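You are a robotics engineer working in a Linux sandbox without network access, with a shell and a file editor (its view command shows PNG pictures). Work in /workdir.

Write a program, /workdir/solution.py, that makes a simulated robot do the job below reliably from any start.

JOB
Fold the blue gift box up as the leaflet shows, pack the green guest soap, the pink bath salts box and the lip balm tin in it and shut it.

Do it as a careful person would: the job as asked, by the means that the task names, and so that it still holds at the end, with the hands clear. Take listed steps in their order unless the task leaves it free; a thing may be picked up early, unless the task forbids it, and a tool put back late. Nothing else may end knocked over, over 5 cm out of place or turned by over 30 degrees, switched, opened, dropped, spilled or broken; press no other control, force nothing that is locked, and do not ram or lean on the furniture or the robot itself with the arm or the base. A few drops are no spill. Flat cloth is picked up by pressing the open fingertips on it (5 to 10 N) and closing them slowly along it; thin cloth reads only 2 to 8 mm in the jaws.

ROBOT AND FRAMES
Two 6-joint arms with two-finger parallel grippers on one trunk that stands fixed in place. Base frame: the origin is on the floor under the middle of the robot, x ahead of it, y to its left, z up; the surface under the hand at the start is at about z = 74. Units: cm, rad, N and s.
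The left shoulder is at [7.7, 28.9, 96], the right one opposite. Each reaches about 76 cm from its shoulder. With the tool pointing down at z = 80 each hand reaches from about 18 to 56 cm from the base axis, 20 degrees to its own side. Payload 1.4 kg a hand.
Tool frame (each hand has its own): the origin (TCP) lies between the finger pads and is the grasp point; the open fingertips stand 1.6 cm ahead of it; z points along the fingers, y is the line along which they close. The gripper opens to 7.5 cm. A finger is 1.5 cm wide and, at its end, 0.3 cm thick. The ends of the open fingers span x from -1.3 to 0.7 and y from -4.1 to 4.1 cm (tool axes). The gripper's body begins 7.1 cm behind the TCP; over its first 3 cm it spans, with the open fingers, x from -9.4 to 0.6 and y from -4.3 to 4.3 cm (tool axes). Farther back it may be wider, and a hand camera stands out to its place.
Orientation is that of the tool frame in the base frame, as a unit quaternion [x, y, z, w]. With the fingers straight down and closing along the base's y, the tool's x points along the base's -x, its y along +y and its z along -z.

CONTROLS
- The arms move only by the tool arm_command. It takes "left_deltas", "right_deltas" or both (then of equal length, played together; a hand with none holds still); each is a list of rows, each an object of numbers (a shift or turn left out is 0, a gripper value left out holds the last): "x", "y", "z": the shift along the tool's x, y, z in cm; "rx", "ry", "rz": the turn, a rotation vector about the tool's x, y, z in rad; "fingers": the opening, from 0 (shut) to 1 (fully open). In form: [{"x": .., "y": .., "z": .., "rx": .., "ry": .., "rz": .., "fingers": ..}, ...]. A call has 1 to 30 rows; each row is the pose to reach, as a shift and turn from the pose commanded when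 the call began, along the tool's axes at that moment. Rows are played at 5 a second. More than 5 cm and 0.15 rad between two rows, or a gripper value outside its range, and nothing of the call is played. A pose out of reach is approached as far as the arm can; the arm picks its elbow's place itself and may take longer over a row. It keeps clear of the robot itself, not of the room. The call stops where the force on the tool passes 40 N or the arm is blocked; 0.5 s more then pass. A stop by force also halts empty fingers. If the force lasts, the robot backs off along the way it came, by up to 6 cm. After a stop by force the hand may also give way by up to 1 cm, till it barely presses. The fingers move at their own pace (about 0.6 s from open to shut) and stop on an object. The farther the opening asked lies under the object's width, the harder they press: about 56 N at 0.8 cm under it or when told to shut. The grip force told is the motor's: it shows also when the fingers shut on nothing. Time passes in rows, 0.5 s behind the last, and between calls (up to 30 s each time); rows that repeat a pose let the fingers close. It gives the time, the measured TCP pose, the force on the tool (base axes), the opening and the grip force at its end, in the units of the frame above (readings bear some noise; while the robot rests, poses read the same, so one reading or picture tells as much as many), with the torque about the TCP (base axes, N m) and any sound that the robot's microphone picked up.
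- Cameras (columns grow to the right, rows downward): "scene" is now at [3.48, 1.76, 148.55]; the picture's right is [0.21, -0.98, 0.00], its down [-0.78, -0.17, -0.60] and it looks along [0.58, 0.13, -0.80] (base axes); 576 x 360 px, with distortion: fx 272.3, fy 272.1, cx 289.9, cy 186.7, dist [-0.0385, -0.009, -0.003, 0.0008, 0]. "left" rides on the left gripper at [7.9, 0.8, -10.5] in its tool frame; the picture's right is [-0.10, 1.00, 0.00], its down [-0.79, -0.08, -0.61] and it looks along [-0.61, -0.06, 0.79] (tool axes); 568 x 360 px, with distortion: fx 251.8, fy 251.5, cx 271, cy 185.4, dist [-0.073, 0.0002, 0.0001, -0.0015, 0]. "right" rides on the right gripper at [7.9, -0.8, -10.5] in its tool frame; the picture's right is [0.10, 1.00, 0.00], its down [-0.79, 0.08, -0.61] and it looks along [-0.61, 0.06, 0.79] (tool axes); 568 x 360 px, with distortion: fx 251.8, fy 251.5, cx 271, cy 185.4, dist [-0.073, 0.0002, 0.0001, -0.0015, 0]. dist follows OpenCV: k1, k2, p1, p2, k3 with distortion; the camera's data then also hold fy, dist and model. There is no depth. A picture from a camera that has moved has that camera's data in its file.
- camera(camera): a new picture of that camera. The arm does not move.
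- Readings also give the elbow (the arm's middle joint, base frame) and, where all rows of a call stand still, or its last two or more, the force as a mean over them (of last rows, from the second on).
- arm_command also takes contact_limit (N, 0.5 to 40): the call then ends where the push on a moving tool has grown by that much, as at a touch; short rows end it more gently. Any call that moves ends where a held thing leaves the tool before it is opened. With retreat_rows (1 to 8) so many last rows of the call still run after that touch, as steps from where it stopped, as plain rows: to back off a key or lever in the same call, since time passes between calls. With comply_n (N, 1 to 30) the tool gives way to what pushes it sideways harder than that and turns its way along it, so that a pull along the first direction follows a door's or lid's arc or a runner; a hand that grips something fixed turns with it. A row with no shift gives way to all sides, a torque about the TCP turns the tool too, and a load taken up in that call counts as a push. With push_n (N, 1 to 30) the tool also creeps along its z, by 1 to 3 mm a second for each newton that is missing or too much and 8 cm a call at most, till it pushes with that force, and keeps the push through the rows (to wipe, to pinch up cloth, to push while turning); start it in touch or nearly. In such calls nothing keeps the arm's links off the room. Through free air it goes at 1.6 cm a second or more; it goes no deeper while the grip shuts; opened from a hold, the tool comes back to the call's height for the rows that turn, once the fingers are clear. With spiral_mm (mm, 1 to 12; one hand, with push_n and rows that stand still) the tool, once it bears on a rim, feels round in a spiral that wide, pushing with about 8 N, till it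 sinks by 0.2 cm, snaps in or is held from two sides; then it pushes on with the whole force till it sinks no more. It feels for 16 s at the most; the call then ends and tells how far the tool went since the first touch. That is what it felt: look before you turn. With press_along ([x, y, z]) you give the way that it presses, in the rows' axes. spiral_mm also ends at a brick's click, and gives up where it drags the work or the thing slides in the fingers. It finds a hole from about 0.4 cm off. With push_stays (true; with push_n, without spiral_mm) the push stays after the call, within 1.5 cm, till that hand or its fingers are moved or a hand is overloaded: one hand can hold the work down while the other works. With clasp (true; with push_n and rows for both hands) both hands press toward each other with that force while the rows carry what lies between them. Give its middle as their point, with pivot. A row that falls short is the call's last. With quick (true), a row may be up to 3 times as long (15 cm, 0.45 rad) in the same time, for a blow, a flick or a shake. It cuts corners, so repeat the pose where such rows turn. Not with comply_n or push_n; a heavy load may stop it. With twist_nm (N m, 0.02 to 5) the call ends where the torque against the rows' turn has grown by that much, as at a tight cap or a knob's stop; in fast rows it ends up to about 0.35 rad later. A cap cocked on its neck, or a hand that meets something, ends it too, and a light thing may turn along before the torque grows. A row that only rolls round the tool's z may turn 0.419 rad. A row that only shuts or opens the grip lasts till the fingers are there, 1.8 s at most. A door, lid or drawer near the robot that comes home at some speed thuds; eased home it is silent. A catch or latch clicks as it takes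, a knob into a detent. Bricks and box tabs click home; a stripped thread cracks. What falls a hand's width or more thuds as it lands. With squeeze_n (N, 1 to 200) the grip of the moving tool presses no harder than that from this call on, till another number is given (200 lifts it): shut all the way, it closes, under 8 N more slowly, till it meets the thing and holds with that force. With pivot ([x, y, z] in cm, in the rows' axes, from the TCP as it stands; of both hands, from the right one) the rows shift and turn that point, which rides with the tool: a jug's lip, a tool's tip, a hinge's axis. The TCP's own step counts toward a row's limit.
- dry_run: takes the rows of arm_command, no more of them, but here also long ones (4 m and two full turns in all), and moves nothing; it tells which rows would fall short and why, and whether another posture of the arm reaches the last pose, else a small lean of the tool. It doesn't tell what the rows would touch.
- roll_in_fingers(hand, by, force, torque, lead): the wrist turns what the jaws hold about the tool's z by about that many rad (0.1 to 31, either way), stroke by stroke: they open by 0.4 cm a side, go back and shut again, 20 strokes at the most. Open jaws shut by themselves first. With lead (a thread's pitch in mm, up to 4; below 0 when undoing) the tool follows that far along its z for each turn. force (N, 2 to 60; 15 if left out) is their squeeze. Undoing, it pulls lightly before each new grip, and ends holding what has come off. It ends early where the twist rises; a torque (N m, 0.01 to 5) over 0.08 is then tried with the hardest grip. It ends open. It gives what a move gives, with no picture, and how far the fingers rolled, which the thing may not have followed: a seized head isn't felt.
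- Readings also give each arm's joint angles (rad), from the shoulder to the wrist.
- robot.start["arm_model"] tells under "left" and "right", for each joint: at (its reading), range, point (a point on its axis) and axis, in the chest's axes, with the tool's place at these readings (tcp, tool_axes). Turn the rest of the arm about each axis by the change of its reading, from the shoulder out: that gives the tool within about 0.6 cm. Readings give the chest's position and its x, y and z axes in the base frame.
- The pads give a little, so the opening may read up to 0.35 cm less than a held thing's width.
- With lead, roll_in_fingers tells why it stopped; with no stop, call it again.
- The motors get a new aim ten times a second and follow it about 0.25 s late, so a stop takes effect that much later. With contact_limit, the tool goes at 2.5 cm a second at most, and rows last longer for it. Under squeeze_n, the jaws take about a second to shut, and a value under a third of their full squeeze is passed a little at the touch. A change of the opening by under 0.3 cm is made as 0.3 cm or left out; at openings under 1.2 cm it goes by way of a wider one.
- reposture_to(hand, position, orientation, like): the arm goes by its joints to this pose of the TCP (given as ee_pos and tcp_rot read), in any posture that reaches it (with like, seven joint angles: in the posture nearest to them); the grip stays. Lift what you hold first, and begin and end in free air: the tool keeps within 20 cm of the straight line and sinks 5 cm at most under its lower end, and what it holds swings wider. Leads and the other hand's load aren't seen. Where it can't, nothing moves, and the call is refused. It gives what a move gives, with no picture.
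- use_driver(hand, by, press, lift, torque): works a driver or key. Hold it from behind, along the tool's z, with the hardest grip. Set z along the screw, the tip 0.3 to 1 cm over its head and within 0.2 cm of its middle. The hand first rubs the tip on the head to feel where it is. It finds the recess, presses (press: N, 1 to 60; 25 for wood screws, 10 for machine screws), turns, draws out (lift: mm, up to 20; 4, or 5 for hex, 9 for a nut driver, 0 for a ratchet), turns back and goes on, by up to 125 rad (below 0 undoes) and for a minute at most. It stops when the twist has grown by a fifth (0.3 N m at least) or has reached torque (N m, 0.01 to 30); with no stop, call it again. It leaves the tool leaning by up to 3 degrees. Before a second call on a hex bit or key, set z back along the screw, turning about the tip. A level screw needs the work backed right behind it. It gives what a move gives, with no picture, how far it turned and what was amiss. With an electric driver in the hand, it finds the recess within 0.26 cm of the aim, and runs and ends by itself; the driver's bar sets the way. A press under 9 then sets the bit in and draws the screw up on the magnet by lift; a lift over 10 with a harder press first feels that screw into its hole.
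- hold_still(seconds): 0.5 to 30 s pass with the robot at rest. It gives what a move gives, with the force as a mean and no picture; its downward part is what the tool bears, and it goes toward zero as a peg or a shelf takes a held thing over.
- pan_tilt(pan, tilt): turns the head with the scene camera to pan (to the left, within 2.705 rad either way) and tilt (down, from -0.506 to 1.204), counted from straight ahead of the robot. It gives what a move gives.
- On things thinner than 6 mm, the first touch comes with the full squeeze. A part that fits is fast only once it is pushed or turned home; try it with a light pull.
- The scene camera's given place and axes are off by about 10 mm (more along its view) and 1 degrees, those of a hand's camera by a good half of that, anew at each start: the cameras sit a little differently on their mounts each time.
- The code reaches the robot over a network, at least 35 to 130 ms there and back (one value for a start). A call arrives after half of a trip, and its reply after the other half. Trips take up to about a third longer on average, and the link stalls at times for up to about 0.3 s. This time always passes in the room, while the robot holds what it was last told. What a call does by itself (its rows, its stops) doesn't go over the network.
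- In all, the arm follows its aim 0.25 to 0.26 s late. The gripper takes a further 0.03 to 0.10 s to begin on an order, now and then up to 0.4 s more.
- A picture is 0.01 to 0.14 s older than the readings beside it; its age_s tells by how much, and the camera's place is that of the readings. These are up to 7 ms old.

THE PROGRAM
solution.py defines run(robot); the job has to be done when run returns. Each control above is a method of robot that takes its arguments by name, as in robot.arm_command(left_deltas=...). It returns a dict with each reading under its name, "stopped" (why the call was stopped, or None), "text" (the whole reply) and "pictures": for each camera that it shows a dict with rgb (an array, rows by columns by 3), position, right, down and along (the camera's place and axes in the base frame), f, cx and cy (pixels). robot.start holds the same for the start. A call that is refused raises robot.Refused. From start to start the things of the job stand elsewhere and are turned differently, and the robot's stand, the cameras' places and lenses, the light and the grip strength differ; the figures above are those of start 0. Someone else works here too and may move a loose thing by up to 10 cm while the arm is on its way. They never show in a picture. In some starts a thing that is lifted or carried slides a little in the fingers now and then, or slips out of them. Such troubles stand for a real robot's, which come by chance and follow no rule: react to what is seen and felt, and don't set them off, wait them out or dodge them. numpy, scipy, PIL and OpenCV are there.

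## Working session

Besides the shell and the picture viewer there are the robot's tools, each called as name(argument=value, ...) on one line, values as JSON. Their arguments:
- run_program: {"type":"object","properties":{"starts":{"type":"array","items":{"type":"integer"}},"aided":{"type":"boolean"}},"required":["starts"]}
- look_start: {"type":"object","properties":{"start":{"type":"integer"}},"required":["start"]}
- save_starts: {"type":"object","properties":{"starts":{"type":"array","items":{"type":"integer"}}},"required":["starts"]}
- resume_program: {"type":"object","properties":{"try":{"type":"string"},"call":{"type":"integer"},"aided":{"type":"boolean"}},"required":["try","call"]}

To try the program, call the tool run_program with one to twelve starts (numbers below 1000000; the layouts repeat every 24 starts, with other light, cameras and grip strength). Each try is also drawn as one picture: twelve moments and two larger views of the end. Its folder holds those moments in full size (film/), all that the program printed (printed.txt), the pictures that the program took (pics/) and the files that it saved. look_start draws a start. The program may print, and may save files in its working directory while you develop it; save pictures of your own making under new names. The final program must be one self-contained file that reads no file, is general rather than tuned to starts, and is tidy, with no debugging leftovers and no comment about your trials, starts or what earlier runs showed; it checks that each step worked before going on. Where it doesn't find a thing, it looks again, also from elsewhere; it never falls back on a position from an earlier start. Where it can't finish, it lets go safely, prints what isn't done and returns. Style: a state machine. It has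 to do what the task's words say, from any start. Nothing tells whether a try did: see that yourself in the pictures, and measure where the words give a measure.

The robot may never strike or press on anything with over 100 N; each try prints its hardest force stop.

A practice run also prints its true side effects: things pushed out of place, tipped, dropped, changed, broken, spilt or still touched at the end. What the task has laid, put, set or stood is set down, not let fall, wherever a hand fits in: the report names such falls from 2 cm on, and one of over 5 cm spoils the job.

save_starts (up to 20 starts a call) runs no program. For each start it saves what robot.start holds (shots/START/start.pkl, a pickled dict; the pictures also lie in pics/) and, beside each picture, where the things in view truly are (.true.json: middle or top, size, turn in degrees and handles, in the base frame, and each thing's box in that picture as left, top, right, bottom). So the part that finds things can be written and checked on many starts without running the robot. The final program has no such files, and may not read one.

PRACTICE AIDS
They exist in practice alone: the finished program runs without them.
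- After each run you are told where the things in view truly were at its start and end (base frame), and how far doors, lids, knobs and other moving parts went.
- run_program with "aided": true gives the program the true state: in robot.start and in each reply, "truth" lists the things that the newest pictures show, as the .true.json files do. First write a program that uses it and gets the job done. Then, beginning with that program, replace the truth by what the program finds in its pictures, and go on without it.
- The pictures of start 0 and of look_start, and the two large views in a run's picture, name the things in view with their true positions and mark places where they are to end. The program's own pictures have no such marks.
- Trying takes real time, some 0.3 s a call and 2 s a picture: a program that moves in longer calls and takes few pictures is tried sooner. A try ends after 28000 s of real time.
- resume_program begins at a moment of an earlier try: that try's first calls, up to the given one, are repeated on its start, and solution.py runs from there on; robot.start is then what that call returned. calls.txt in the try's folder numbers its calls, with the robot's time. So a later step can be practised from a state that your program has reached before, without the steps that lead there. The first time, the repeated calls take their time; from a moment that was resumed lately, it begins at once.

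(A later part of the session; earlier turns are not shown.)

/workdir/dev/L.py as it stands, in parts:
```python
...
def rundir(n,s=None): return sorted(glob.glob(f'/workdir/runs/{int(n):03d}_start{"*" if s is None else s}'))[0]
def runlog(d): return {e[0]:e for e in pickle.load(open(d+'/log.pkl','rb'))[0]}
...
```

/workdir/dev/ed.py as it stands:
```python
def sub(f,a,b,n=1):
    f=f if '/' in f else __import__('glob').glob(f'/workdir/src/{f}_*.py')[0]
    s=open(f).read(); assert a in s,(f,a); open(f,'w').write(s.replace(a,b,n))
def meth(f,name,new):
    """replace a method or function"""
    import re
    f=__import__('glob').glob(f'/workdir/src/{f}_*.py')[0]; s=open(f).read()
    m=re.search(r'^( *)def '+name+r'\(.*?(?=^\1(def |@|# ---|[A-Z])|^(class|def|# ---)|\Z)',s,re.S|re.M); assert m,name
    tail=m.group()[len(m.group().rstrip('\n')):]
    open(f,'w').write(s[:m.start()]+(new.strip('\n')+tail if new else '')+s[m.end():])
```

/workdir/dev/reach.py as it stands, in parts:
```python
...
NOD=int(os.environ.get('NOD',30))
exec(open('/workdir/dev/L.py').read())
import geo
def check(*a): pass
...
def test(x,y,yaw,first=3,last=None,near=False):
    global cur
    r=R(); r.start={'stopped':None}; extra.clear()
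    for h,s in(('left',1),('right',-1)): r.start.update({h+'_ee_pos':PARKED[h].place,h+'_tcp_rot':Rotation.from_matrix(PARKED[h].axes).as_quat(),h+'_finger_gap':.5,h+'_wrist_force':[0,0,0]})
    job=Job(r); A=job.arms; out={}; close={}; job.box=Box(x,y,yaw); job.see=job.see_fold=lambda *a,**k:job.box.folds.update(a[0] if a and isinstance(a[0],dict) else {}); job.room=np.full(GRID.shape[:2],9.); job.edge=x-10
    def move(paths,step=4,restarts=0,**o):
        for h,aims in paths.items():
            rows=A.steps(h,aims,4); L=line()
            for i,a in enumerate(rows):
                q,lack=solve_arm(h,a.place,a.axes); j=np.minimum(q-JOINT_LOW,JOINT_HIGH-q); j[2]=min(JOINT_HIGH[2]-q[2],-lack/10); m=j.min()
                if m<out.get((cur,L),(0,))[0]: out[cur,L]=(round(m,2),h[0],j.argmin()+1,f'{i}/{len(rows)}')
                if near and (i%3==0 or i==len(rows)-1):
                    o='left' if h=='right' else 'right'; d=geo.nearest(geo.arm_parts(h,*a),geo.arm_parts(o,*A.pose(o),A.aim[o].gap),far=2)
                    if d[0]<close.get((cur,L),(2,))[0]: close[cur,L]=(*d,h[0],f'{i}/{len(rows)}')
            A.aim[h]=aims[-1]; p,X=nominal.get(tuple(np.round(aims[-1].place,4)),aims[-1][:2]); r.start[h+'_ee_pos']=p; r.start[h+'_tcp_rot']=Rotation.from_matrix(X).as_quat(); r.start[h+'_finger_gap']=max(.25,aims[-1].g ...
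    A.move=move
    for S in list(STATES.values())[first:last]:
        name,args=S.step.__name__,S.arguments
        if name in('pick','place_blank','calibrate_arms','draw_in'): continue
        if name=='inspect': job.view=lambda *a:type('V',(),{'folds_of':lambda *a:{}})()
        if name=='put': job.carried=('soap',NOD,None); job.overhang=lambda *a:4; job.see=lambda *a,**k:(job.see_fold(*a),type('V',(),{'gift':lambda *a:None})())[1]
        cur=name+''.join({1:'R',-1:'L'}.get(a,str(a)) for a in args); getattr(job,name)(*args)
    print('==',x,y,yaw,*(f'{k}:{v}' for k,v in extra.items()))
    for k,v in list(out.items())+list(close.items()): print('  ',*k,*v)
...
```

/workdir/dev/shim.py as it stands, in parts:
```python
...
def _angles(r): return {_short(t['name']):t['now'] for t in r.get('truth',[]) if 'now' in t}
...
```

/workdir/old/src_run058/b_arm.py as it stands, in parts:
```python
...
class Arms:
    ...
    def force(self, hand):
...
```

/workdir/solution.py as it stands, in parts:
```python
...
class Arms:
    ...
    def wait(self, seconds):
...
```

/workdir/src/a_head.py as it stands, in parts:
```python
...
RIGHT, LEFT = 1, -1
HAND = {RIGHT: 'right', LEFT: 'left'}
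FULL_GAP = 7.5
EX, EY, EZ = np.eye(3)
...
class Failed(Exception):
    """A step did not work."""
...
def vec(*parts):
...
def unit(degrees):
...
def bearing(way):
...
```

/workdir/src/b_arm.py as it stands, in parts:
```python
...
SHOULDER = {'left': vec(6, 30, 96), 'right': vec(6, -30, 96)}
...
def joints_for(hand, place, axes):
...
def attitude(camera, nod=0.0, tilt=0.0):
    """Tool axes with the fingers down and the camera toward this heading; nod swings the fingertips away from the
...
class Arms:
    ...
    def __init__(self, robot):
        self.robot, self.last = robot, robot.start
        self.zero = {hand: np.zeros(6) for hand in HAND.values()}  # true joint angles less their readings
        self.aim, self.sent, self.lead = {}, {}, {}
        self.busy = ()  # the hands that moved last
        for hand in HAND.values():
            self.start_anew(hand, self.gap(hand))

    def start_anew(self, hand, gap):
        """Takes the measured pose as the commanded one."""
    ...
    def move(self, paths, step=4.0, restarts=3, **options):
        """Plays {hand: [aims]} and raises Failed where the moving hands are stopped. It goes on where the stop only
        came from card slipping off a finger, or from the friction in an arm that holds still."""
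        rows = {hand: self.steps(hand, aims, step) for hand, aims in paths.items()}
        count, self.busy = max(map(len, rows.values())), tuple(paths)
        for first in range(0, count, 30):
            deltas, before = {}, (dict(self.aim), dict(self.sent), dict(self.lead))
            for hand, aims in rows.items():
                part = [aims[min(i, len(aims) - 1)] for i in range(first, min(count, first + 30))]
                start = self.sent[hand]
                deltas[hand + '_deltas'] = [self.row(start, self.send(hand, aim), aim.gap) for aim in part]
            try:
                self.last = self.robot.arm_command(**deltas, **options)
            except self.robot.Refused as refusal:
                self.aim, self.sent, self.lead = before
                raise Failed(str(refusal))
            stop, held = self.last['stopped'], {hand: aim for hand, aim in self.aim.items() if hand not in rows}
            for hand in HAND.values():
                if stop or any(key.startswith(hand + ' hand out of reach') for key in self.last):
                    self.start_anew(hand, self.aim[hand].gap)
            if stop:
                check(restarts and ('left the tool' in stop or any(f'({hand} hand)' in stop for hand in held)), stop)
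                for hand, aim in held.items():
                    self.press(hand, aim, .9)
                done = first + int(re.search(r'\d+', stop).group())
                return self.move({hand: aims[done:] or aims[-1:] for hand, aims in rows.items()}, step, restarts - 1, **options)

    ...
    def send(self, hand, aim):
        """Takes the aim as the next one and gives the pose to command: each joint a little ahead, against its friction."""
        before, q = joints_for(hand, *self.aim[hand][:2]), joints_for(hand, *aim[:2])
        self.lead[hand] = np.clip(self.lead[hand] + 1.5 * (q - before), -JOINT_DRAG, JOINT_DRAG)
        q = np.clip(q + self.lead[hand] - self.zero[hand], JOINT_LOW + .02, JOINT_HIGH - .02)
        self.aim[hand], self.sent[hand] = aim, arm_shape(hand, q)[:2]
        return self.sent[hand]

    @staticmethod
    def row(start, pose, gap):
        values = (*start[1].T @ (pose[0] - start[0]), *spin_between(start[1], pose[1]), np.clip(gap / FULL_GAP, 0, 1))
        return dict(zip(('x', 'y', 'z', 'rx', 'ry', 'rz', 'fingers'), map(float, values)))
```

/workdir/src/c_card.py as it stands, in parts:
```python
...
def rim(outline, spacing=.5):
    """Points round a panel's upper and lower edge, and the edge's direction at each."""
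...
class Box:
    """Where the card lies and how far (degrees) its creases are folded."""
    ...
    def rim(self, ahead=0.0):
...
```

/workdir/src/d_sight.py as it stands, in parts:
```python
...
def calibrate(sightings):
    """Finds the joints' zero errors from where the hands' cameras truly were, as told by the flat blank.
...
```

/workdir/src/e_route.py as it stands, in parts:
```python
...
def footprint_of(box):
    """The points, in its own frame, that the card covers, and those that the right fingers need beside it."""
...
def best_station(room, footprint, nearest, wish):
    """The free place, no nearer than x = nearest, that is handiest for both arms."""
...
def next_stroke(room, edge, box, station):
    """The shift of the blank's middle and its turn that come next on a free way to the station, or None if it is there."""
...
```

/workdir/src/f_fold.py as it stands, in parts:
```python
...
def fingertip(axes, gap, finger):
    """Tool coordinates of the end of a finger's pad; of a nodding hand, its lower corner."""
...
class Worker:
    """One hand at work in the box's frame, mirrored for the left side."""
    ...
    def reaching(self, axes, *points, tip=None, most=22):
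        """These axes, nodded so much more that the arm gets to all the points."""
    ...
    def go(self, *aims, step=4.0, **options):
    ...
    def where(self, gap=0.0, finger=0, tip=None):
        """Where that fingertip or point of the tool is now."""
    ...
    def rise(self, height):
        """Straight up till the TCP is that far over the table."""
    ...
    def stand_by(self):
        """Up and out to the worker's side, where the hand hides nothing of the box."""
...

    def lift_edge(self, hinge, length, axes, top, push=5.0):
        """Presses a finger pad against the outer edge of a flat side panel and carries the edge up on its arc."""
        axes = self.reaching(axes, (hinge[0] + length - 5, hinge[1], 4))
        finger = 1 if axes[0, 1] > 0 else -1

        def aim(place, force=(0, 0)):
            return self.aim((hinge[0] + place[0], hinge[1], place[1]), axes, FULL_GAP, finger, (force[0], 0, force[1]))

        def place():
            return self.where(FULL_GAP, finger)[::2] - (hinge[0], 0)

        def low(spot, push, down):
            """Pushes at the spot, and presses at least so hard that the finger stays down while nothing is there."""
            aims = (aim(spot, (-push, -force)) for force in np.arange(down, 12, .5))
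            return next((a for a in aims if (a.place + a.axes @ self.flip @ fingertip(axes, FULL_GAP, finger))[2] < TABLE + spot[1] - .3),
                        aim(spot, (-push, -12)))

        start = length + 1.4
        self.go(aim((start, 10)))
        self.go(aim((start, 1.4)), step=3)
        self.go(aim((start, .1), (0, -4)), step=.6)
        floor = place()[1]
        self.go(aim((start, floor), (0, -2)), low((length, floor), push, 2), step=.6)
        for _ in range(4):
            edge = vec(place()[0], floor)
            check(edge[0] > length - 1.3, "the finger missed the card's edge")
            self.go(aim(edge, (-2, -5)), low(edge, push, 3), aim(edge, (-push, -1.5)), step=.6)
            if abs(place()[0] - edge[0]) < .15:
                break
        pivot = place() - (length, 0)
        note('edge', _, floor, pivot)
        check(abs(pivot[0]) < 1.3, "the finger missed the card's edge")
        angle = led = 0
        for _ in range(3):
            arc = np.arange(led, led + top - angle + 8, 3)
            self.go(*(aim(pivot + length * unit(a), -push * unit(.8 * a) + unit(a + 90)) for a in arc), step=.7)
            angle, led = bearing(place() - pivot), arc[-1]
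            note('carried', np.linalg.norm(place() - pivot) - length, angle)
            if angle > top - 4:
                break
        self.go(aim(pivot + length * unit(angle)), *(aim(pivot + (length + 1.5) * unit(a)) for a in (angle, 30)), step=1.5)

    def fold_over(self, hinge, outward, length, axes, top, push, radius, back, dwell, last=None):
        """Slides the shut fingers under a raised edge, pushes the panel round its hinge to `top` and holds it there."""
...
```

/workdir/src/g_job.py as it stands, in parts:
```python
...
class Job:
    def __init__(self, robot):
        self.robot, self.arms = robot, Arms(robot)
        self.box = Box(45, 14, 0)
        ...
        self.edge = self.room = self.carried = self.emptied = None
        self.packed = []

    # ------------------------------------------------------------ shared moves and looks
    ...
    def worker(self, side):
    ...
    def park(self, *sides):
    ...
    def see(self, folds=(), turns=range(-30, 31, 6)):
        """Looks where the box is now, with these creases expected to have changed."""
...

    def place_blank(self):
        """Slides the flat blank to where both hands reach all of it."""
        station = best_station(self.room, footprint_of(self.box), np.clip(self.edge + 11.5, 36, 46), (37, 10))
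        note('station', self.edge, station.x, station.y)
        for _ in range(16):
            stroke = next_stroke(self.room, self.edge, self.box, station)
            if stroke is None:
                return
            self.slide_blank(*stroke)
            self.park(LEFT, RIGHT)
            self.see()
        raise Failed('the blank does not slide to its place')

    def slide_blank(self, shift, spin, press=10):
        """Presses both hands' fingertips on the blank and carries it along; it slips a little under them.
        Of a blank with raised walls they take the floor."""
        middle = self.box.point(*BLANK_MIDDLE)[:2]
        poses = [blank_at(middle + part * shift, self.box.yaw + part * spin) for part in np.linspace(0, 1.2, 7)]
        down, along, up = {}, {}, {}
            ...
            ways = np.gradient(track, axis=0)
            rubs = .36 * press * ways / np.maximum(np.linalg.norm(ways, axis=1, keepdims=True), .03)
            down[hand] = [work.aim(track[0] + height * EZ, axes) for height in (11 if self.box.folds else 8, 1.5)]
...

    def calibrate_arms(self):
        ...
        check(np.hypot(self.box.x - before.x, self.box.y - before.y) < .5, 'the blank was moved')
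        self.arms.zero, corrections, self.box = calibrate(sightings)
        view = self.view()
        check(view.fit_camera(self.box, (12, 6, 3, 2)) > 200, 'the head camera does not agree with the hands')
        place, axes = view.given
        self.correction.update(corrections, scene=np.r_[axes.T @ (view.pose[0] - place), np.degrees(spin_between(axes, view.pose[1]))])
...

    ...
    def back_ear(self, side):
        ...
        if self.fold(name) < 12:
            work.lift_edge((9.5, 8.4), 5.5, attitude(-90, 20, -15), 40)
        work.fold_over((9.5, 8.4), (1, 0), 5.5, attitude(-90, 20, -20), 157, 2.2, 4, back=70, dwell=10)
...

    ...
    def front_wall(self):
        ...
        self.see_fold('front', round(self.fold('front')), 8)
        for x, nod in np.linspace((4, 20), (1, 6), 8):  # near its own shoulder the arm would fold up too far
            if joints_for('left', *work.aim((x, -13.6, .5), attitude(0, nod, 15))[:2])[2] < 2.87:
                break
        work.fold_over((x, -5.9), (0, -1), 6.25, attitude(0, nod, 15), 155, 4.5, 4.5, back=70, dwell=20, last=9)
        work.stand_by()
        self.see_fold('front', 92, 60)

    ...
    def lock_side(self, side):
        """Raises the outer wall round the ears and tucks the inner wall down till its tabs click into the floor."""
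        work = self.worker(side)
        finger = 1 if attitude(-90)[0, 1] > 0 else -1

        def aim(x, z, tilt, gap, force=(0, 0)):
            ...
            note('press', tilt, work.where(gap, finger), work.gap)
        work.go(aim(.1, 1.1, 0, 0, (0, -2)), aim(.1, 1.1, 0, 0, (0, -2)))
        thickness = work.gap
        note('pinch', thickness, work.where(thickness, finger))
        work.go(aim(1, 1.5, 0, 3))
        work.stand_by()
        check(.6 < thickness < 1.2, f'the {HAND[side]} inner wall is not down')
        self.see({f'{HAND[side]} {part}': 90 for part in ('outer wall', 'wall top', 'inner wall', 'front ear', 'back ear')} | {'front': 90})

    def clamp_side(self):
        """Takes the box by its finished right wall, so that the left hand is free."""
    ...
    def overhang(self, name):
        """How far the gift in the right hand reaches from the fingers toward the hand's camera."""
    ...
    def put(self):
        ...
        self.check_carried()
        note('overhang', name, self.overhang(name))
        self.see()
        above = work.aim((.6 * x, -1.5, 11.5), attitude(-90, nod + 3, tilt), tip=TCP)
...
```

View /tmp/m.png

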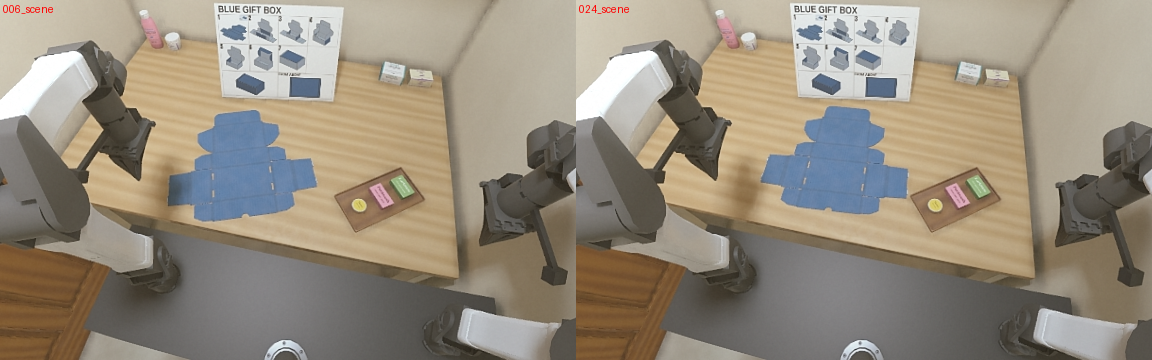

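```bash
cd /workdir; cat > /tmp/e.py <<'E'
exec(open('/workdir/dev/ed.py').read())
meth('f','lift_edge','''
    def lift_edge(self, hinge, length, axes, top, push=5.0):
        """Presses a finger pad against the outer edge of a flat side panel and carries the edge up on its arc.
        The finger comes in across its arm's reach: pushed along that, it would dig in or ride up."""
        axes = self.reaching(axes, (hinge[0] + length - 5, hinge[1], 4))
        finger = 1 if axes[0, 1] > 0 else -1
        reach = (self.box.origin - SHOULDER[self.hand]) @ self.box.axes @ self.mirror + (hinge[0] + length, hinge[1], 0)

        def aim(place, force=(0, 0), slant=max(0, -reach[0] / reach[1])):
            point = hinge[0] + place[0], hinge[1] + slant * (place[0] - length), place[1]
            return self.aim(point, axes, FULL_GAP, finger, (force[0], slant * force[0], force[1]))

        def place():
            return self.where(FULL_GAP, finger)[::2] - (hinge[0], 0)

        start = length + 1.3
        self.go(aim((start, 10)))
        self.go(aim((start, 1.4)), step=3)
        self.go(aim((start, .1), (0, -4)), step=.6)
        floor = place()[1]
        self.go(aim((start, floor), (0, -2)), aim((length, floor), (-push, -2)), step=.6)
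        for _ in range(4):
            edge = vec(place()[0], floor)
            check(edge[0] > length - 1.3, "the finger missed the card's edge")
            self.go(aim(edge, (-2, -4)), aim(edge, (-push, -3)), aim(edge, (-push, -1.5)), step=.6)
            if abs(place()[0] - edge[0]) < .15:
                break
        pivot = place() - (length, 0)
        note('edge', _, floor, pivot, self.where(FULL_GAP, finger)[1] - hinge[1])
        check(abs(pivot[0]) < 1.3, "the finger missed the card's edge")
        angle = led = 0
        for _ in range(3):
            arc = np.arange(led, led + top - angle + 8, 3)
            self.go(*(aim(pivot + length * unit(a), -push * unit(.8 * a) + unit(a + 90), 0) for a in arc), step=.7)
            angle, led = bearing(place() - pivot), arc[-1]
            note('carried', np.linalg.norm(place() - pivot) - length, angle, self.where(FULL_GAP, finger)[1] - hinge[1])
            if angle > top - 4:
                break
        self.go(*(aim(pivot + far * unit(a), slant=0) for far, a in ((length, angle), (length + 1.5, angle), (length + 1.5, 30))), step=1.5)
''')
sub('g','''        for x, nod in np.linspace((4, 20), (1, 6), 8):  # near its own shoulder the arm would fold up too far
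            if joints_for('left', *work.aim((x, -13.6, .5), attitude(0, nod, 15))[:2])[2] < 2.87:
                break
        work.fold_over((x, -5.9), (0, -1), 6.25, attitude(0, nod, 15), 155, 4.5, 4.5, back=70, dwell=20, last=9)
''','''        tilt = np.interp(self.box.point(-4, -13.4)[0], (22, 25), (0, 15))  # the hand has to keep off the robot's chest
        work.fold_over((4, -5.9), (0, -1), 6, attitude(0, 20, tilt), 155, 4.5, 4.5, back=70, dwell=20, last=9)
''')
meth('g','place_blank','''
    def place_blank(self):
        """Slides the flat blank to where both hands reach all of it."""
        station = best_station(self.room, footprint_of(self.box), np.clip(self.edge + 11.5, 38.5, 46), (38, 10))
        note('station', self.edge, station.x, station.y)
        for _ in range(16):
            stroke = next_stroke(self.room, self.edge, self.box, station)
            if stroke is None:
                return
            before = self.box.rim()
            self.slide_blank(*stroke)
            wanted = np.abs(self.box.rim() - before).mean()
            self.park(LEFT, RIGHT)
            self.see()
            if np.abs(self.box.rim() - before).mean() < .4 * wanted:
                self.friction = min(.7, self.friction + .08)
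        raise Failed('the blank does not slide to its place')
''')
sub('g','rubs = .36 * press','rubs = self.friction * press')
sub('g','''        self.packed = []
''','''        self.friction = .36  # of the card on the table
        self.packed = []
''')
sub('g','''        self.arms.zero, corrections, self.box = calibrate(sightings)
''','''        self.arms.zero, corrections, self.box = calibrate(sightings)
        for hand in HAND.values():
            self.arms.start_anew(hand, 0)
''')
meth('g','overhang','')
sub('g','''        note('overhang', name, self.overhang(name))
''','')
sub('g','''        work.go(aim(.1, 1.1, 0, 0, (0, -2)), aim(.1, 1.1, 0, 0, (0, -2)))
        thickness = work.gap
        note('pinch', thickness, work.where(thickness, finger))
        work.go(aim(1, 1.5, 0, 3))
        work.stand_by()
        check(.6 < thickness < 1.2, f'the {HAND[side]} inner wall is not down')
''','''        for force in (8, 14, 20):
            work.go(aim(.1, 1.1, 0, 0, (0, -2)), aim(.1, 1.1, 0, 0, (0, -2)))
            note('pinch', work.gap, work.where(work.gap, finger))
            check(.6 < work.gap < 1.2, f'the {HAND[side]} inner wall is not down')
            middle = work.where()[0]
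            work.go(aim(1, 1.5, 0, 3))
            if self.arms.clicks < clicks + 2:
                self.seat_tabs(work, middle, force)
            if self.arms.clicks >= clicks + 2:
                break
            work.go(aim(2, 8.5, 0, 6))
            work.go(aim(2, 4, 0, 6), aim(1, 1.5, 0, 4), step=1.5)
        check(self.arms.clicks > clicks, f'the tabs of the {HAND[side]} inner wall did not click home')
        work.stand_by()
''')
sub('g','''        work = self.worker(side)
        finger = 1 if attitude(-90)[0, 1] > 0 else -1
''','''        work, clicks = self.worker(side), self.arms.clicks
        finger = 1 if attitude(-90)[0, 1] > 0 else -1
''')
sub('g','''    def clamp_side(self):''','''    @staticmethod
    def seat_tabs(work, middle, force):
        """Presses on the inner edge of the top of the double wall whose middle is at this X."""
        axes, top = attitude(0, 0, 22), vec(middle - .3, -.5, 6.8)
        work.rise(11)
        work.go(work.aim(top + 2 * EZ, axes))
        work.go(work.aim(top, axes), work.aim(top, axes, force=-force * EZ), step=.8)
        note('seated', work.where())
        work.go(work.aim(top, axes), work.aim(top + 2 * EZ, axes), step=1.5)

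    def clamp_side(self):''')
sub('b','''        self.busy = ()  # the hands that moved last
''','''        self.busy = ()  # the hands that moved last
        self.clicks = 0  # heard so far
''')
sub('b','''            stop, held = self.last['stopped']''','''            self.clicks += self.last.get('heard', '').count('click')
            stop, held = self.last['stopped']''')
E
python3 /tmp/e.py; cat > /tmp/a.py <<'E'
exec(open('/workdir/dev/L.py').read())
def note(*a): pass
for bx in ((38.5,10),(38.5,19),(42,22)):
  for side in (1,-1):
    for hinge,length,axes in (((9.5,8.4),5.5,attitude(-90,20,-15)),((16.5,0),6.4,attitude(-90,10,-15))):
        w=Worker(None,Box(*bx,-90),HAND[side],side); axes=w.reaching(axes,(hinge[0]+length-5,hinge[1],4)); finger=1 if axes[0,1]>0 else -1
        reach=(w.box.origin-SHOULDER[w.hand])@w.box.axes@w.mirror+(hinge[0]+length,hinge[1],0); s=max(0,-reach[0]/reach[1]); out=[]
        for sl in (0,s):
            a=w.aim((hinge[0]+length,hinge[1],0),axes,7.5,finger,(-5,-5*sl,-1.5)); fr=w.box.axes@w.mirror
            out.append((fr.T@(a.place+a.axes@w.flip@fingertip(axes,7.5,finger)-w.box.origin)-(hinge[0]+length,hinge[1],0)).round(2))
        print(bx,side,hinge,round(s,2),*out)
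L=runlog(rundir('72','65')); print(repr(L[243][3]['heard']))
E
python3 /tmp/a.py; grep -n "friction\|clicks" dev/runner.py | head -2
```

```text
(38.5, 10) 1 (9.5, 8.4) 0.61 [-3.3  -0.02  0.57] [-2.85 -2.66 -0.43]
(38.5, 10) 1 (16.5, 0) 0.53 [-2.78  0.43  0.44] [-2.3  -2.   -0.05]
(38.5, 10) -1 (9.5, 8.4) 0.12 [-2.79 -0.56 -0.08] [-2.77 -1.16 -0.28]
(38.5, 10) -1 (16.5, 0) 0 [-2.55 -0.73 -0.12] [-2.55 -0.73 -0.12]
(38.5, 19) 1 (9.5, 8.4) 0.83 [-3.57 -0.17  0.73] [-3.09 -3.59 -0.53]
(38.5, 19) 1 (16.5, 0) 0.8 [-3.18  0.5   0.67] [-2.38 -2.91 -0.08]
(38.5, 19) -1 (9.5, 8.4) 0 [-2.96 -1.02 -0.39] [-2.96 -1.02 -0.39]
(38.5, 19) -1 (16.5, 0) 0 [-3.01 -1.18 -0.3 ] [-3.01 -1.18 -0.3 ]
(42, 22) 1 (9.5, 8.4) 0.83 [-3.72 -0.53  0.7 ] [-3.45 -3.85 -0.79]
(42, 22) 1 (16.5, 0) 0.81 [-3.28  0.29  0.63] [-2.61 -3.13 -0.16]
(42, 22) -1 (9.5, 8.4) 0 [-3.24 -1.1  -0.54] [-3.24 -1.1  -0.54]
(42, 22) -1 (16.5, 0) 0 [-3.25 -1.16 -0.41] [-3.25 -1.16 -0.41]
'click, click'
```

```bash
cd /workdir; python3 - <<'E'
exec(open('/workdir/dev/ed.py').read())
sub('b',"self.last.get('heard', '').count","str(self.last.get('heard')).count")
E
./b.py 72:68 "lock the right side" "last=place the box" f=1
```

```text
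resume 072_start68 call 251
```

resume_program(try="runs/072_start68", call=251, aided=true)

```text
start 68: the program ran to its end; ended at 661 s after 47 calls; force stops 0; side effects: gift box right side is still touched; gift box right inner is still touched; picture: runs/074_start68/film.png
truly, at the start (base frame, cm): blue gift box middle [46.2, -3.7, 74.1], turned 6.0 degrees; green guest soap middle [41.3, -23.7, 75.4], turned 10.0 degrees; blue gift box inside top [46.1, -3.3, 74.3], turned 6.0 degrees; pink bath salts box middle [42.7, -31.4, 75.4], turned 10.0 degrees; lip balm tin middle [44.1, -39.0, 75.3], turned 10.0 degrees; blue gift box left back ear middle [33.2, 3.9, 74.1], turned to 0.0 degrees (shut 90.0, open 0.0); blue gift box left inner wall middle [26.4, -5.8, 74.1], turned to -0.0 degrees (shut 90.0, open 0.0); blue gift box left wall top middle [29.8, -5.4, 74.1], turned to -0.0 degrees (shut 90.0, open 0.0); blue gift box left outer wall middle [33.2, -5.1, 74.1], turned to -0.0 degrees (shut 90.0, open 0.0); blue gift box left lid wing middle [33.3, 13.0, 74.1], turned to 0.0 degrees (shut 90.0, open 0.0); blue gift box left front ear middle [35.0, -13.9, 74.1], turned to -0.0 degrees (shut 90.0, open 0.0); wooden gift tray middle [42.7, -31.4, 74.5], turned 10.0 degrees; blue gift box back wall middle [45.2, 5.3, 74.1], turned to -0.0 degrees (shut 90.0, open 0.0); blue gift box lid middle [44.3, 14.1, 74.1], turned to -0.0 degrees (shut 90.0, open 0.0); blue gift box front wall middle [47.1, -12.7, 74.1], turned to 0.0 degrees (shut 90.0, open 0.0); blue gift box tuck flap middle [43.4, 22.6, 74.1], turned to -0.0 degrees (shut 90.0, open 0.0)
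truly, at the end (base frame, cm): blue gift box middle [39.5, 10.3, 74.1], turned -81.0 degrees; green guest soap middle [41.3, -23.7, 75.4], turned 10.0 degrees; blue gift box inside top [39.9, 10.4, 74.3], turned -81.0 degrees; pink bath salts box middle [42.7, -31.4, 75.4], turned 10.0 degrees; lip balm tin middle [44.1, -39.0, 75.3], turned 10.0 degrees; blue gift box right back ear middle [44.3, 1.4, 77.3], turned to 90.0 degrees (shut 90.0, open 0.0); blue gift box right inner wall middle [40.9, 1.3, 77.4], turned to 93.4 degrees (shut 90.0, open 0.0); blue gift box right outer wall middle [41.0, 0.6, 77.3], turned to 90.4 degrees (shut 90.0, open 0.0); blue gift box right wall top middle [40.9, 1.0, 80.5], turned to 87.1 degrees (shut 90.0, open 0.0); blue gift box right front ear middle [37.6, 0.4, 77.3], turned to 90.0 degrees (shut 90.0, open 0.0); blue gift box right lid wing middle [47.4, 0.3, 86.3], turned to 6.4 degrees (shut 90.0, open 0.0); blue gift box back wall middle [45.5, 11.2, 77.3], turned to 87.5 degrees (shut 90.0, open 0.0); blue gift box front wall middle [33.6, 9.4, 77.3], turned to 88.0 degrees (shut 90.0, open 0.0); blue gift box left lid wing middle [44.3, 22.2, 86.2], turned to -0.2 degrees (shut 90.0, open 0.0); blue gift box lid middle [46.0, 11.3, 86.2], turned to -1.1 degrees (shut 90.0, open 0.0); blue gift box left wall top middle [38.1, 19.7, 80.5], turned to 82.2 degrees (shut 90.0, open 0.0)
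truly, parts that move: blue gift box left back ear turns from 90 (shut) to 0 (open) degrees: 0 at the start, -0.1 to 158.3 on the way, 89.5 at the end; blue gift box left inner wall turns from 90 (shut) to 0 (open) degrees: -0 at the start, -0.1 to 107.1 on the way, 97.1 at the end; blue gift box left wall top turns from 90 (shut) to 0 (open) degrees: -0 at the start, -0 to 154.9 on the way, 82.2 at the end; blue gift box left outer wall turns from 90 (shut) to 0 (open) degrees: -0 at the start, -0 to 90.4 on the way, 89.6 at the end; blue gift box left lid wing turns from 90 (shut) to 0 (open) degrees: 0 at the start, -0.2 to 0.6 on the way, -0.2 at the end; blue gift box left front ear turns from 90 (shut) to 0 (open) degrees: -0 at the start, -27.9 to 140.2 on the way, 89.5 at the end; blue gift box back wall turns from 90 (shut) to 0 (open) degrees: -0 at the start, -0.5 to 92.3 on the way, 87.5 at the end; blue gift box lid turns from 90 (shut) to 0 (open) degrees: -0 at the start, -1.4 to 0.1 on the way, -1.1 at the end
## lock the right side call 251
254 wall [ 9.74 -0.31  5.17] Lbe=89 Rtop=89 Rin=4 Rout=90 Rbe=96 Rfe=93 Lin=7 Lfe=83 Ltop=93 (38.3, 10.4, -89.0, 0)
255 press 23 [ 9.82 -0.33  4.36] 5.55 Rfe=90 
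256 press 12 [10.62  0.06  3.74] 4.82 Rtop=96 Rin=23 (38.8, 10.4, -86.0, 0)
257 press 0 [11.33  1.11  3.25] 4.02 Lbe=83 Rtop=99 Rin=58 Rbe=92 (39.7, 10.4, -81.0, 0)
258 press 0 [9.88 1.04 1.92] 2.96  
259 pinch 0.88 [9.93 0.49 2.01] Lbe=85 Rin=109 Rtop=71 (39.4, 10.7, -83.0, 0)
260   !! heard click, click
263 seen 148 0.0 err(0.4 0.1 -0.4) back=87 front=88 Rwing=7 Rtop=85 
## clamp the side call 263
269 seen 234 0.01 err(0.4 -0.2 -0.2) Rin=95 
272 clamped 0.87  
274 seen 201 0.01 err(0.4 -0.2 -0.4)  (39.5, 10.4, -81.0, 0)
## left outer wall call 274
277 hook pinched 0.21 Lin=5 
278 outer up Lin=1 Ltop=76 Lout=40 
285 swept 86.05 4.6 Ltop=81 Lout=90 Lfe=90 Lin=5 Lbe=90 
286 creased Lout=50 Lfe=85 
## lock the left side call 286
289 wall [ 9.91 -0.59  4.96] Ltop=94 Rtop=87 Lin=7 Lout=90 Lfe=90 
290 press 23 [ 9.96 -0.52  4.32] 5.54  
291 press 12 [ 9.92 -0.62  3.63] 4.88 Ltop=100 Lin=14 
292 press 0 [10.01 -0.57  2.79] 3.82 Lin=40 
293 press 0 [10.   -0.46  1.24] 2.9 Lin=59 
294 pinch 0.86 [10.08 -0.41  1.4 ] Lin=107 Ltop=73 
295   !! heard click, click
298 seen 164 0.0 err(0.4 -0.1 -1.2) Ltop=82
```

```bash
cd /workdir; ./b.py 72:68 "clamp the side" first=test f=1; cat >> solution.py <<'E'
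def _test(job):
    job.seat_tabs(job.worker(RIGHT), 9.5, 8); note('clicks', job.arms.clicks); job.worker(RIGHT).stand_by(); job.see()
STATES['test']=State(_test); NEXT['test']=None
E
```

```text
resume 072_start68 call 268
```

resume_program(try="runs/072_start68", call=268, aided=true)

```text
start 68: the program ran to its end; ended at 622 s after 7 calls; force stops 0; side effects: gift box left back ear is still touched; picture: runs/075_start68/film.png
truly, at the start (base frame, cm): blue gift box middle [46.2, -3.7, 74.1], turned 6.0 degrees; green guest soap middle [41.3, -23.7, 75.4], turned 10.0 degrees; blue gift box inside top [46.1, -3.3, 74.3], turned 6.0 degrees; pink bath salts box middle [42.7, -31.4, 75.4], turned 10.0 degrees; lip balm tin middle [44.1, -39.0, 75.3], turned 10.0 degrees; blue gift box left back ear middle [33.2, 3.9, 74.1], turned to 0.0 degrees (shut 90.0, open 0.0); blue gift box left inner wall middle [26.4, -5.8, 74.1], turned to -0.0 degrees (shut 90.0, open 0.0); blue gift box left wall top middle [29.8, -5.4, 74.1], turned to -0.0 degrees (shut 90.0, open 0.0); blue gift box left outer wall middle [33.2, -5.1, 74.1], turned to -0.0 degrees (shut 90.0, open 0.0); blue gift box left lid wing middle [33.3, 13.0, 74.1], turned to 0.0 degrees (shut 90.0, open 0.0); blue gift box left front ear middle [35.0, -13.9, 74.1], turned to -0.0 degrees (shut 90.0, open 0.0); wooden gift tray middle [42.7, -31.4, 74.5], turned 10.0 degrees; blue gift box back wall middle [45.2, 5.3, 74.1], turned to -0.0 degrees (shut 90.0, open 0.0); blue gift box lid middle [44.3, 14.1, 74.1], turned to -0.0 degrees (shut 90.0, open 0.0); blue gift box front wall middle [47.1, -12.7, 74.1], turned to 0.0 degrees (shut 90.0, open 0.0); blue gift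 box tuck flap middle [43.4, 22.6, 74.1], turned to -0.0 degrees (shut 90.0, open 0.0)
truly, at the end (base frame, cm): blue gift box middle [38.3, 10.6, 74.1], turned -84.0 degrees; green guest soap middle [41.3, -23.7, 75.4], turned 10.0 degrees; blue gift box inside top [38.7, 10.6, 74.3], turned -84.0 degrees; pink bath salts box middle [42.7, -31.4, 75.4], turned 10.0 degrees; lip balm tin middle [44.1, -39.0, 75.3], turned 10.0 degrees; blue gift box left back ear middle [40.7, 20.6, 77.3], turned to 84.7 degrees (shut 90.0, open 0.0); blue gift box left outer wall middle [36.9, 23.5, 74.2], turned to 0.3 degrees (shut 90.0, open 0.0); blue gift box left inner wall middle [36.6, 26.1, 77.9], turned to 7.2 degrees (shut 90.0, open 0.0); blue gift box left front ear middle [33.8, 20.0, 77.3], turned to 82.9 degrees (shut 90.0, open 0.0); blue gift box left wall top middle [36.6, 26.6, 74.5], turned to 92.5 degrees (shut 90.0, open 0.0); blue gift box left lid wing middle [43.9, 22.3, 86.2], turned to -0.2 degrees (shut 90.0, open 0.0); blue gift box back wall middle [44.3, 11.2, 77.3], turned to 86.4 degrees (shut 90.0, open 0.0); blue gift box right lid wing middle [46.2, 0.3, 86.2], turned to -0.1 degrees (shut 90.0, open 0.0); blue gift box lid middle [45.0, 11.3, 86.2], turned to -1.4 degrees (shut 90.0, open 0.0); blue gift box front wall middle [32.2, 10.0, 77.3], turned to 86.0 degrees (shut 90.0, open 0.0); blue gift box right wall top middle [39.3, 1.1, 80.6], turned to 70.1 degrees (shut 90.0, open 0.0)
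truly, parts that move: blue gift box left back ear turns from 90 (shut) to 0 (open) degrees: 0 at the start, 0 to 88.6 on the way, 84.7 at the end; blue gift box left inner wall turns from 90 (shut) to 0 (open) degrees: -0 at the start, -0 to 7.3 on the way, 7.2 at the end; blue gift box left wall top turns from 90 (shut) to 0 (open) degrees: -0 at the start, -0 to 92.7 on the way, 92.5 at the end; blue gift box left outer wall turns from 90 (shut) to 0 (open) degrees: -0 at the start, -0 to 0.3 on the way, 0.3 at the end; blue gift box left lid wing turns from 90 (shut) to 0 (open) degrees: 0 at the start, -0.2 to 0 on the way, -0.2 at the end; blue gift box left front ear turns from 90 (shut) to 0 (open) degrees: -0 at the start, -0 to 83 on the way, 82.9 at the end; blue gift box back wall turns from 90 (shut) to 0 (open) degrees: -0 at the start, -0 to 87.5 on the way, 86.4 at the end; blue gift box lid turns from 90 (shut) to 0 (open) degrees: -0 at the start, -1.4 to -0 on the way, -1.4 at the end
271 seated [ 8.92 -1.02  6.63] Lbe=85 Rtop=70 Rin=107 Rout=90 Rfe=90 Lin=7 Lfe=83 Ltop=92 (38.3, 10.6, -84.0, 0)
272 clicks 0  
275 seen 170 0.0 err(0.4 0.1 -0.5) back=86 front=86 
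The box is folded, packed and shut.
```

```bash
cd /workdir; python3 - <<'E'
exec(open('/workdir/dev/ed.py').read())
s=open('src/g_job.py').read()
a=s.index("        for force in (8, 14, 20):"); b=s.index("        check(self.arms.clicks > clicks")
s=s[:a]+'''        for force in (10, 16, 30, 10, 200):  # a hard pinch keeps the tabs from sinking into their slots
            work.go(aim(.1, 1.1, 0, 0, (0, -2)), aim(.1, 1.1, 0, 0, (0, -2)), squeeze_n=force)
            thickness = work.gap
            note('pinch', force, thickness, work.where(thickness, finger), self.arms.clicks - clicks)
            work.go(aim(1, 1.5, 0, 3), squeeze_n=200)
            if self.arms.clicks >= clicks + 2:
                break
'''+s[b:]
a=s.index("    @staticmethod\n    def seat_tabs"); b=s.index("    def clamp_side")
s=s[:a]+s[b:]
s=s.replace("            thickness = work.gap\n            note('pinch', force, thickness, work.where(thickness, finger),","            note('pinch', force, work.gap, work.where(work.gap, finger),")
open('src/g_job.py','w').write(s)
E
./b.py 72:68 "clamp the side" first=test f=1; cat >> solution.py <<'E'
def _test(job):
    work=job.worker(RIGHT); finger = 1 if attitude(-90)[0, 1] > 0 else -1
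    def aim(x, z, tilt, gap, force=(0, 0)):
        return work.aim((9.83 + x, -.5, z), attitude(-90, 22, -tilt), gap, finger, (force[0], 0, force[1]))
    work.go(aim(2, 8.5, 0, 6)); work.go(aim(2, 4, 0, 6), aim(1, 1.5, 0, 4), step=1.5)
    for force in (10,16):
        work.go(aim(.1, 1.1, 0, 0, (0, -2)), aim(.1, 1.1, 0, 0, (0, -2)), squeeze_n=force); note('pinch',work.gap,job.arms.clicks)
        work.go(aim(1, 1.5, 0, 3), squeeze_n=200); note('open',work.gap,job.arms.clicks)
    work.stand_by(); job.see()
STATES['test']=State(_test); NEXT['test']='clamp the side'; LAST='place the box'
E
```

```text
resume 072_start68 call 268
```

resume_program(try="runs/072_start68", call=268, aided=true)

```text
start 68: the program ran to its end; ended at 738 s after 86 calls; force stops 0; side effects: gift box right side is still touched; gift box right inner is still touched; picture: runs/076_start68/film.png
truly, at the start (base frame, cm): blue gift box middle [46.2, -3.7, 74.1], turned 6.0 degrees; green guest soap middle [41.3, -23.7, 75.4], turned 10.0 degrees; blue gift box inside top [46.1, -3.3, 74.3], turned 6.0 degrees; pink bath salts box middle [42.7, -31.4, 75.4], turned 10.0 degrees; lip balm tin middle [44.1, -39.0, 75.3], turned 10.0 degrees; blue gift box left back ear middle [33.2, 3.9, 74.1], turned to 0.0 degrees (shut 90.0, open 0.0); blue gift box left inner wall middle [26.4, -5.8, 74.1], turned to -0.0 degrees (shut 90.0, open 0.0); blue gift box left wall top middle [29.8, -5.4, 74.1], turned to -0.0 degrees (shut 90.0, open 0.0); blue gift box left outer wall middle [33.2, -5.1, 74.1], turned to -0.0 degrees (shut 90.0, open 0.0); blue gift box left lid wing middle [33.3, 13.0, 74.1], turned to 0.0 degrees (shut 90.0, open 0.0); blue gift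 box left front ear middle [35.0, -13.9, 74.1], turned to -0.0 degrees (shut 90.0, open 0.0); wooden gift tray middle [42.7, -31.4, 74.5], turned 10.0 degrees; blue gift box back wall middle [45.2, 5.3, 74.1], turned to -0.0 degrees (shut 90.0, open 0.0); blue gift box lid middle [44.3, 14.1, 74.1], turned to -0.0 degrees (shut 90.0, open 0.0); blue gift box front wall middle [47.1, -12.7, 74.1], turned to 0.0 degrees (shut 90.0, open 0.0); blue gift box tuck flap middle [43.4, 22.6, 74.1], turned to -0.0 degrees (shut 90.0, open 0.0)
truly, at the end (base frame, cm): blue gift box middle [37.8, 10.6, 74.1], turned -82.0 degrees; green guest soap middle [41.3, -23.7, 75.4], turned 10.0 degrees; blue gift box inside top [38.2, 10.6, 74.3], turned -82.0 degrees; blue gift box right inner wall middle [39.1, 1.5, 77.6], turned to 111.8 degrees (shut 90.0, open 0.0); blue gift box right outer wall middle [39.2, 0.9, 77.3], turned to 90.3 degrees (shut 90.0, open 0.0); blue gift box right wall top middle [39.1, 1.2, 80.6], turned to 68.3 degrees (shut 90.0, open 0.0); blue gift box right front ear middle [35.7, 0.7, 77.3], turned to 89.9 degrees (shut 90.0, open 0.0); blue gift box right lid wing middle [46.5, 0.7, 86.2], turned to -0.1 degrees (shut 90.0, open 0.0); blue gift box back wall middle [44.0, 11.5, 77.3], turned to 83.6 degrees (shut 90.0, open 0.0); blue gift box front wall middle [31.7, 9.7, 77.3], turned to 86.1 degrees (shut 90.0, open 0.0); blue gift box left lid wing middle [43.4, 22.5, 86.2], turned to -0.1 degrees (shut 90.0, open 0.0); blue gift box lid middle [44.9, 11.6, 86.1], turned to -0.0 degrees (shut 90.0, open 0.0); blue gift box left wall top middle [36.4, 20.0, 80.5], turned to 80.9 degrees (shut 90.0, open 0.0); blue gift box left outer wall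 middle [36.4, 20.3, 77.3], turned to 89.6 degrees (shut 90.0, open 0.0); blue gift box left back ear middle [40.0, 20.5, 77.4], turned to 89.6 degrees (shut 90.0, open 0.0); blue gift box left inner wall middle [36.5, 19.6, 77.5], turned to 98.4 degrees (shut 90.0, open 0.0)
truly, parts that move: blue gift box left back ear turns from 90 (shut) to 0 (open) degrees: 0 at the start, 0 to 99.3 on the way, 89.6 at the end; blue gift box left inner wall turns from 90 (shut) to 0 (open) degrees: -0 at the start, -0 to 111.4 on the way, 98.4 at the end; blue gift box left wall top turns from 90 (shut) to 0 (open) degrees: -0 at the start, -0 to 102.3 on the way, 80.9 at the end; blue gift box left outer wall turns from 90 (shut) to 0 (open) degrees: -0 at the start, -0 to 90.4 on the way, 89.6 at the end; blue gift box left lid wing turns from 90 (shut) to 0 (open) degrees: 0 at the start, -0.2 to 0 on the way, -0.1 at the end; blue gift box left front ear turns from 90 (shut) to 0 (open) degrees: -0 at the start, -0 to 90.9 on the way, 89.5 at the end; blue gift box back wall turns from 90 (shut) to 0 (open) degrees: -0 at the start, -0 to 86.4 on the way, 83.6 at the end; blue gift box lid turns from 90 (shut) to 0 (open) degrees: -0 at the start, -1.4 to -0 on the way, -0 at the end
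271 pinch 1.18 0 Lbe=85 Rout=90 Rin=108 Rfe=90 Rtop=70 Lin=7 Lfe=83 Ltop=92 back=86 (38.3, 10.6, -84.0, 0)
272 open 2.96 0  
273 pinch 1.66 0  
274 open 2.98 0  
277 seen 179 0.0 err(0.4 0.1 -0.4) front=86 
## clamp the side call 277
283 seen 289 0.01 err(0.3 -0.1 0.2)  
286 clamped 0.85 Rin=112 back=82 
288 seen 240 0.01 err(0.4 -0.2 -0.1)  (37.9, 10.5, -82.0, 0)
## left outer wall call 288
291 hook pinched 0.21 Ltop=88 
292 outer up Lin=2 Ltop=79 Lout=37 
299 swept 86.78 4.48 Lout=90 Lfe=91 Lin=5 Lbe=95 
300 creased Lout=50 Lfe=84 
## lock the left side call 300
303 wall [ 9.92 -1.28  4.57] Ltop=84 Lin=7 Lout=90 Lfe=90 Lbe=99 
304 press 23 [ 9.92 -1.2   4.13] 5.46 Lin=11 
305 press 12 [ 9.91 -1.17  3.5 ] 4.9 Lin=39 Ltop=78 Lbe=97 
306 press 0 [ 9.97 -1.19  2.39] 3.81 Lin=61 Ltop=84 Lbe=94 
307 press 0 [ 9.94 -1.16  0.66] 2.92 Lin=74 Ltop=87 
308 pinch 10 2.41 [10.25 -1.04  0.62] 0 Lin=78 Lbe=89 
310 pinch 16 2.33 [10.29 -1.    0.84] 0  
312 pinch 30 1.9 [10.23 -1.04  0.89] 0 Lin=91 Ltop=79 
314 pinch 10 1.92 [10.23 -1.14  0.74] 0  
316 pinch 200 0.85 [10.16 -1.35  0.95] 0 Lin=111 Rin=110 Ltop=69 
lock the left side: the tabs of the left inner wall did not click home
330 seen 260 0.0 err(0.4 -0.0 -0.1) Lin=109 
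330 recovered err(0.4 -0.0 -0.1) left outer wall:92  
## clamp the side2 call 330
331 seen 264 0.0 err(0.4 -0.0 -0.1)  
334 clamped 0.85 Rin=113 Rtop=67 
336 seen 224 0.0 err(0.4 0.1 -0.3)  
## left outer wall2 call 336
## lock the left side2 call 336
339 wall [ 9.73 -1.25  4.83]  
340 press 23 [ 9.84 -1.19  4.07] 5.45  
341 press 12 [ 9.69 -1.76  2.94] 5.03  
342 press 0 [ 9.77 -2.02  1.81] 3.96  
343 press 0 [ 9.83 -1.86  0.27] 3.02  
344 pinch 10 1.79 [10.71 -1.92  0.39] 0  
346 pinch 16 1.85 [10.78 -1.47  0.61] 0  
348 pinch 30 0.88 [10.01 -1.37  0.68] 0  
350   !! heard click, click
350 pinch 10 1.51 [10.55 -1.6   0.58] 2 Lin=100 Ltop=81 
354 seen 196 0.0 err(0.4 0.1 -0.1)
```

```bash
cd /workdir; ./b.py 72:68 "clamp the side" first=test f=1; cat >> solution.py <<'E'
def _test(job):
    work=job.worker(RIGHT); finger = 1 if attitude(-90)[0, 1] > 0 else -1
    def aim(x, z, tilt, gap, force=(0, 0)):
        return work.aim((9.83 + x, -.5, z), attitude(-90, 22, -tilt), gap, finger, (force[0], 0, force[1]))
    work.go(aim(2, 8.5, 0, 6)); work.go(aim(2, 4, 0, 6), aim(1, 1.5, 0, 3), step=1.5)
    for force in (4,8,16,30):
        work.go(aim(.1, 1.5, 0, 0)._replace(gap=3)); work.go(aim(.1, 1.5, 0, 0), squeeze_n=force); note('pinch',force,work.gap,job.arms.last['right_gripper_force'],job.arms.clicks, _angles(job.arms.last).get('Rtop'), _angles(job.arms.last).get('Rin'))
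        job.arms.wait(1.5); note('wait',work.gap,job.arms.last['right_gripper_force'],job.arms.last.get('heard'), _angles(job.arms.last).get('Rtop'), _angles(job.arms.last).get('Rin'))
        work.go(aim(.1, 1.5, 0, 0,(0,-8)),step=.5);  note('down',work.gap,job.arms.clicks, _angles(job.arms.last).get('Rtop'), _angles(job.arms.last).get('Rin'))
        work.go(aim(.1, 1.5, 0, 0));work.go(aim(1, 1.5, 0, 3), squeeze_n=200); note('open',work.gap,job.arms.clicks, _angles(job.arms.last).get('Rtop'), _angles(job.arms.last).get('Rin'))
        if job.arms.clicks: break
STATES['test']=State(_test); NEXT['test']=None
E
```

```text
resume 072_start68 call 268
```

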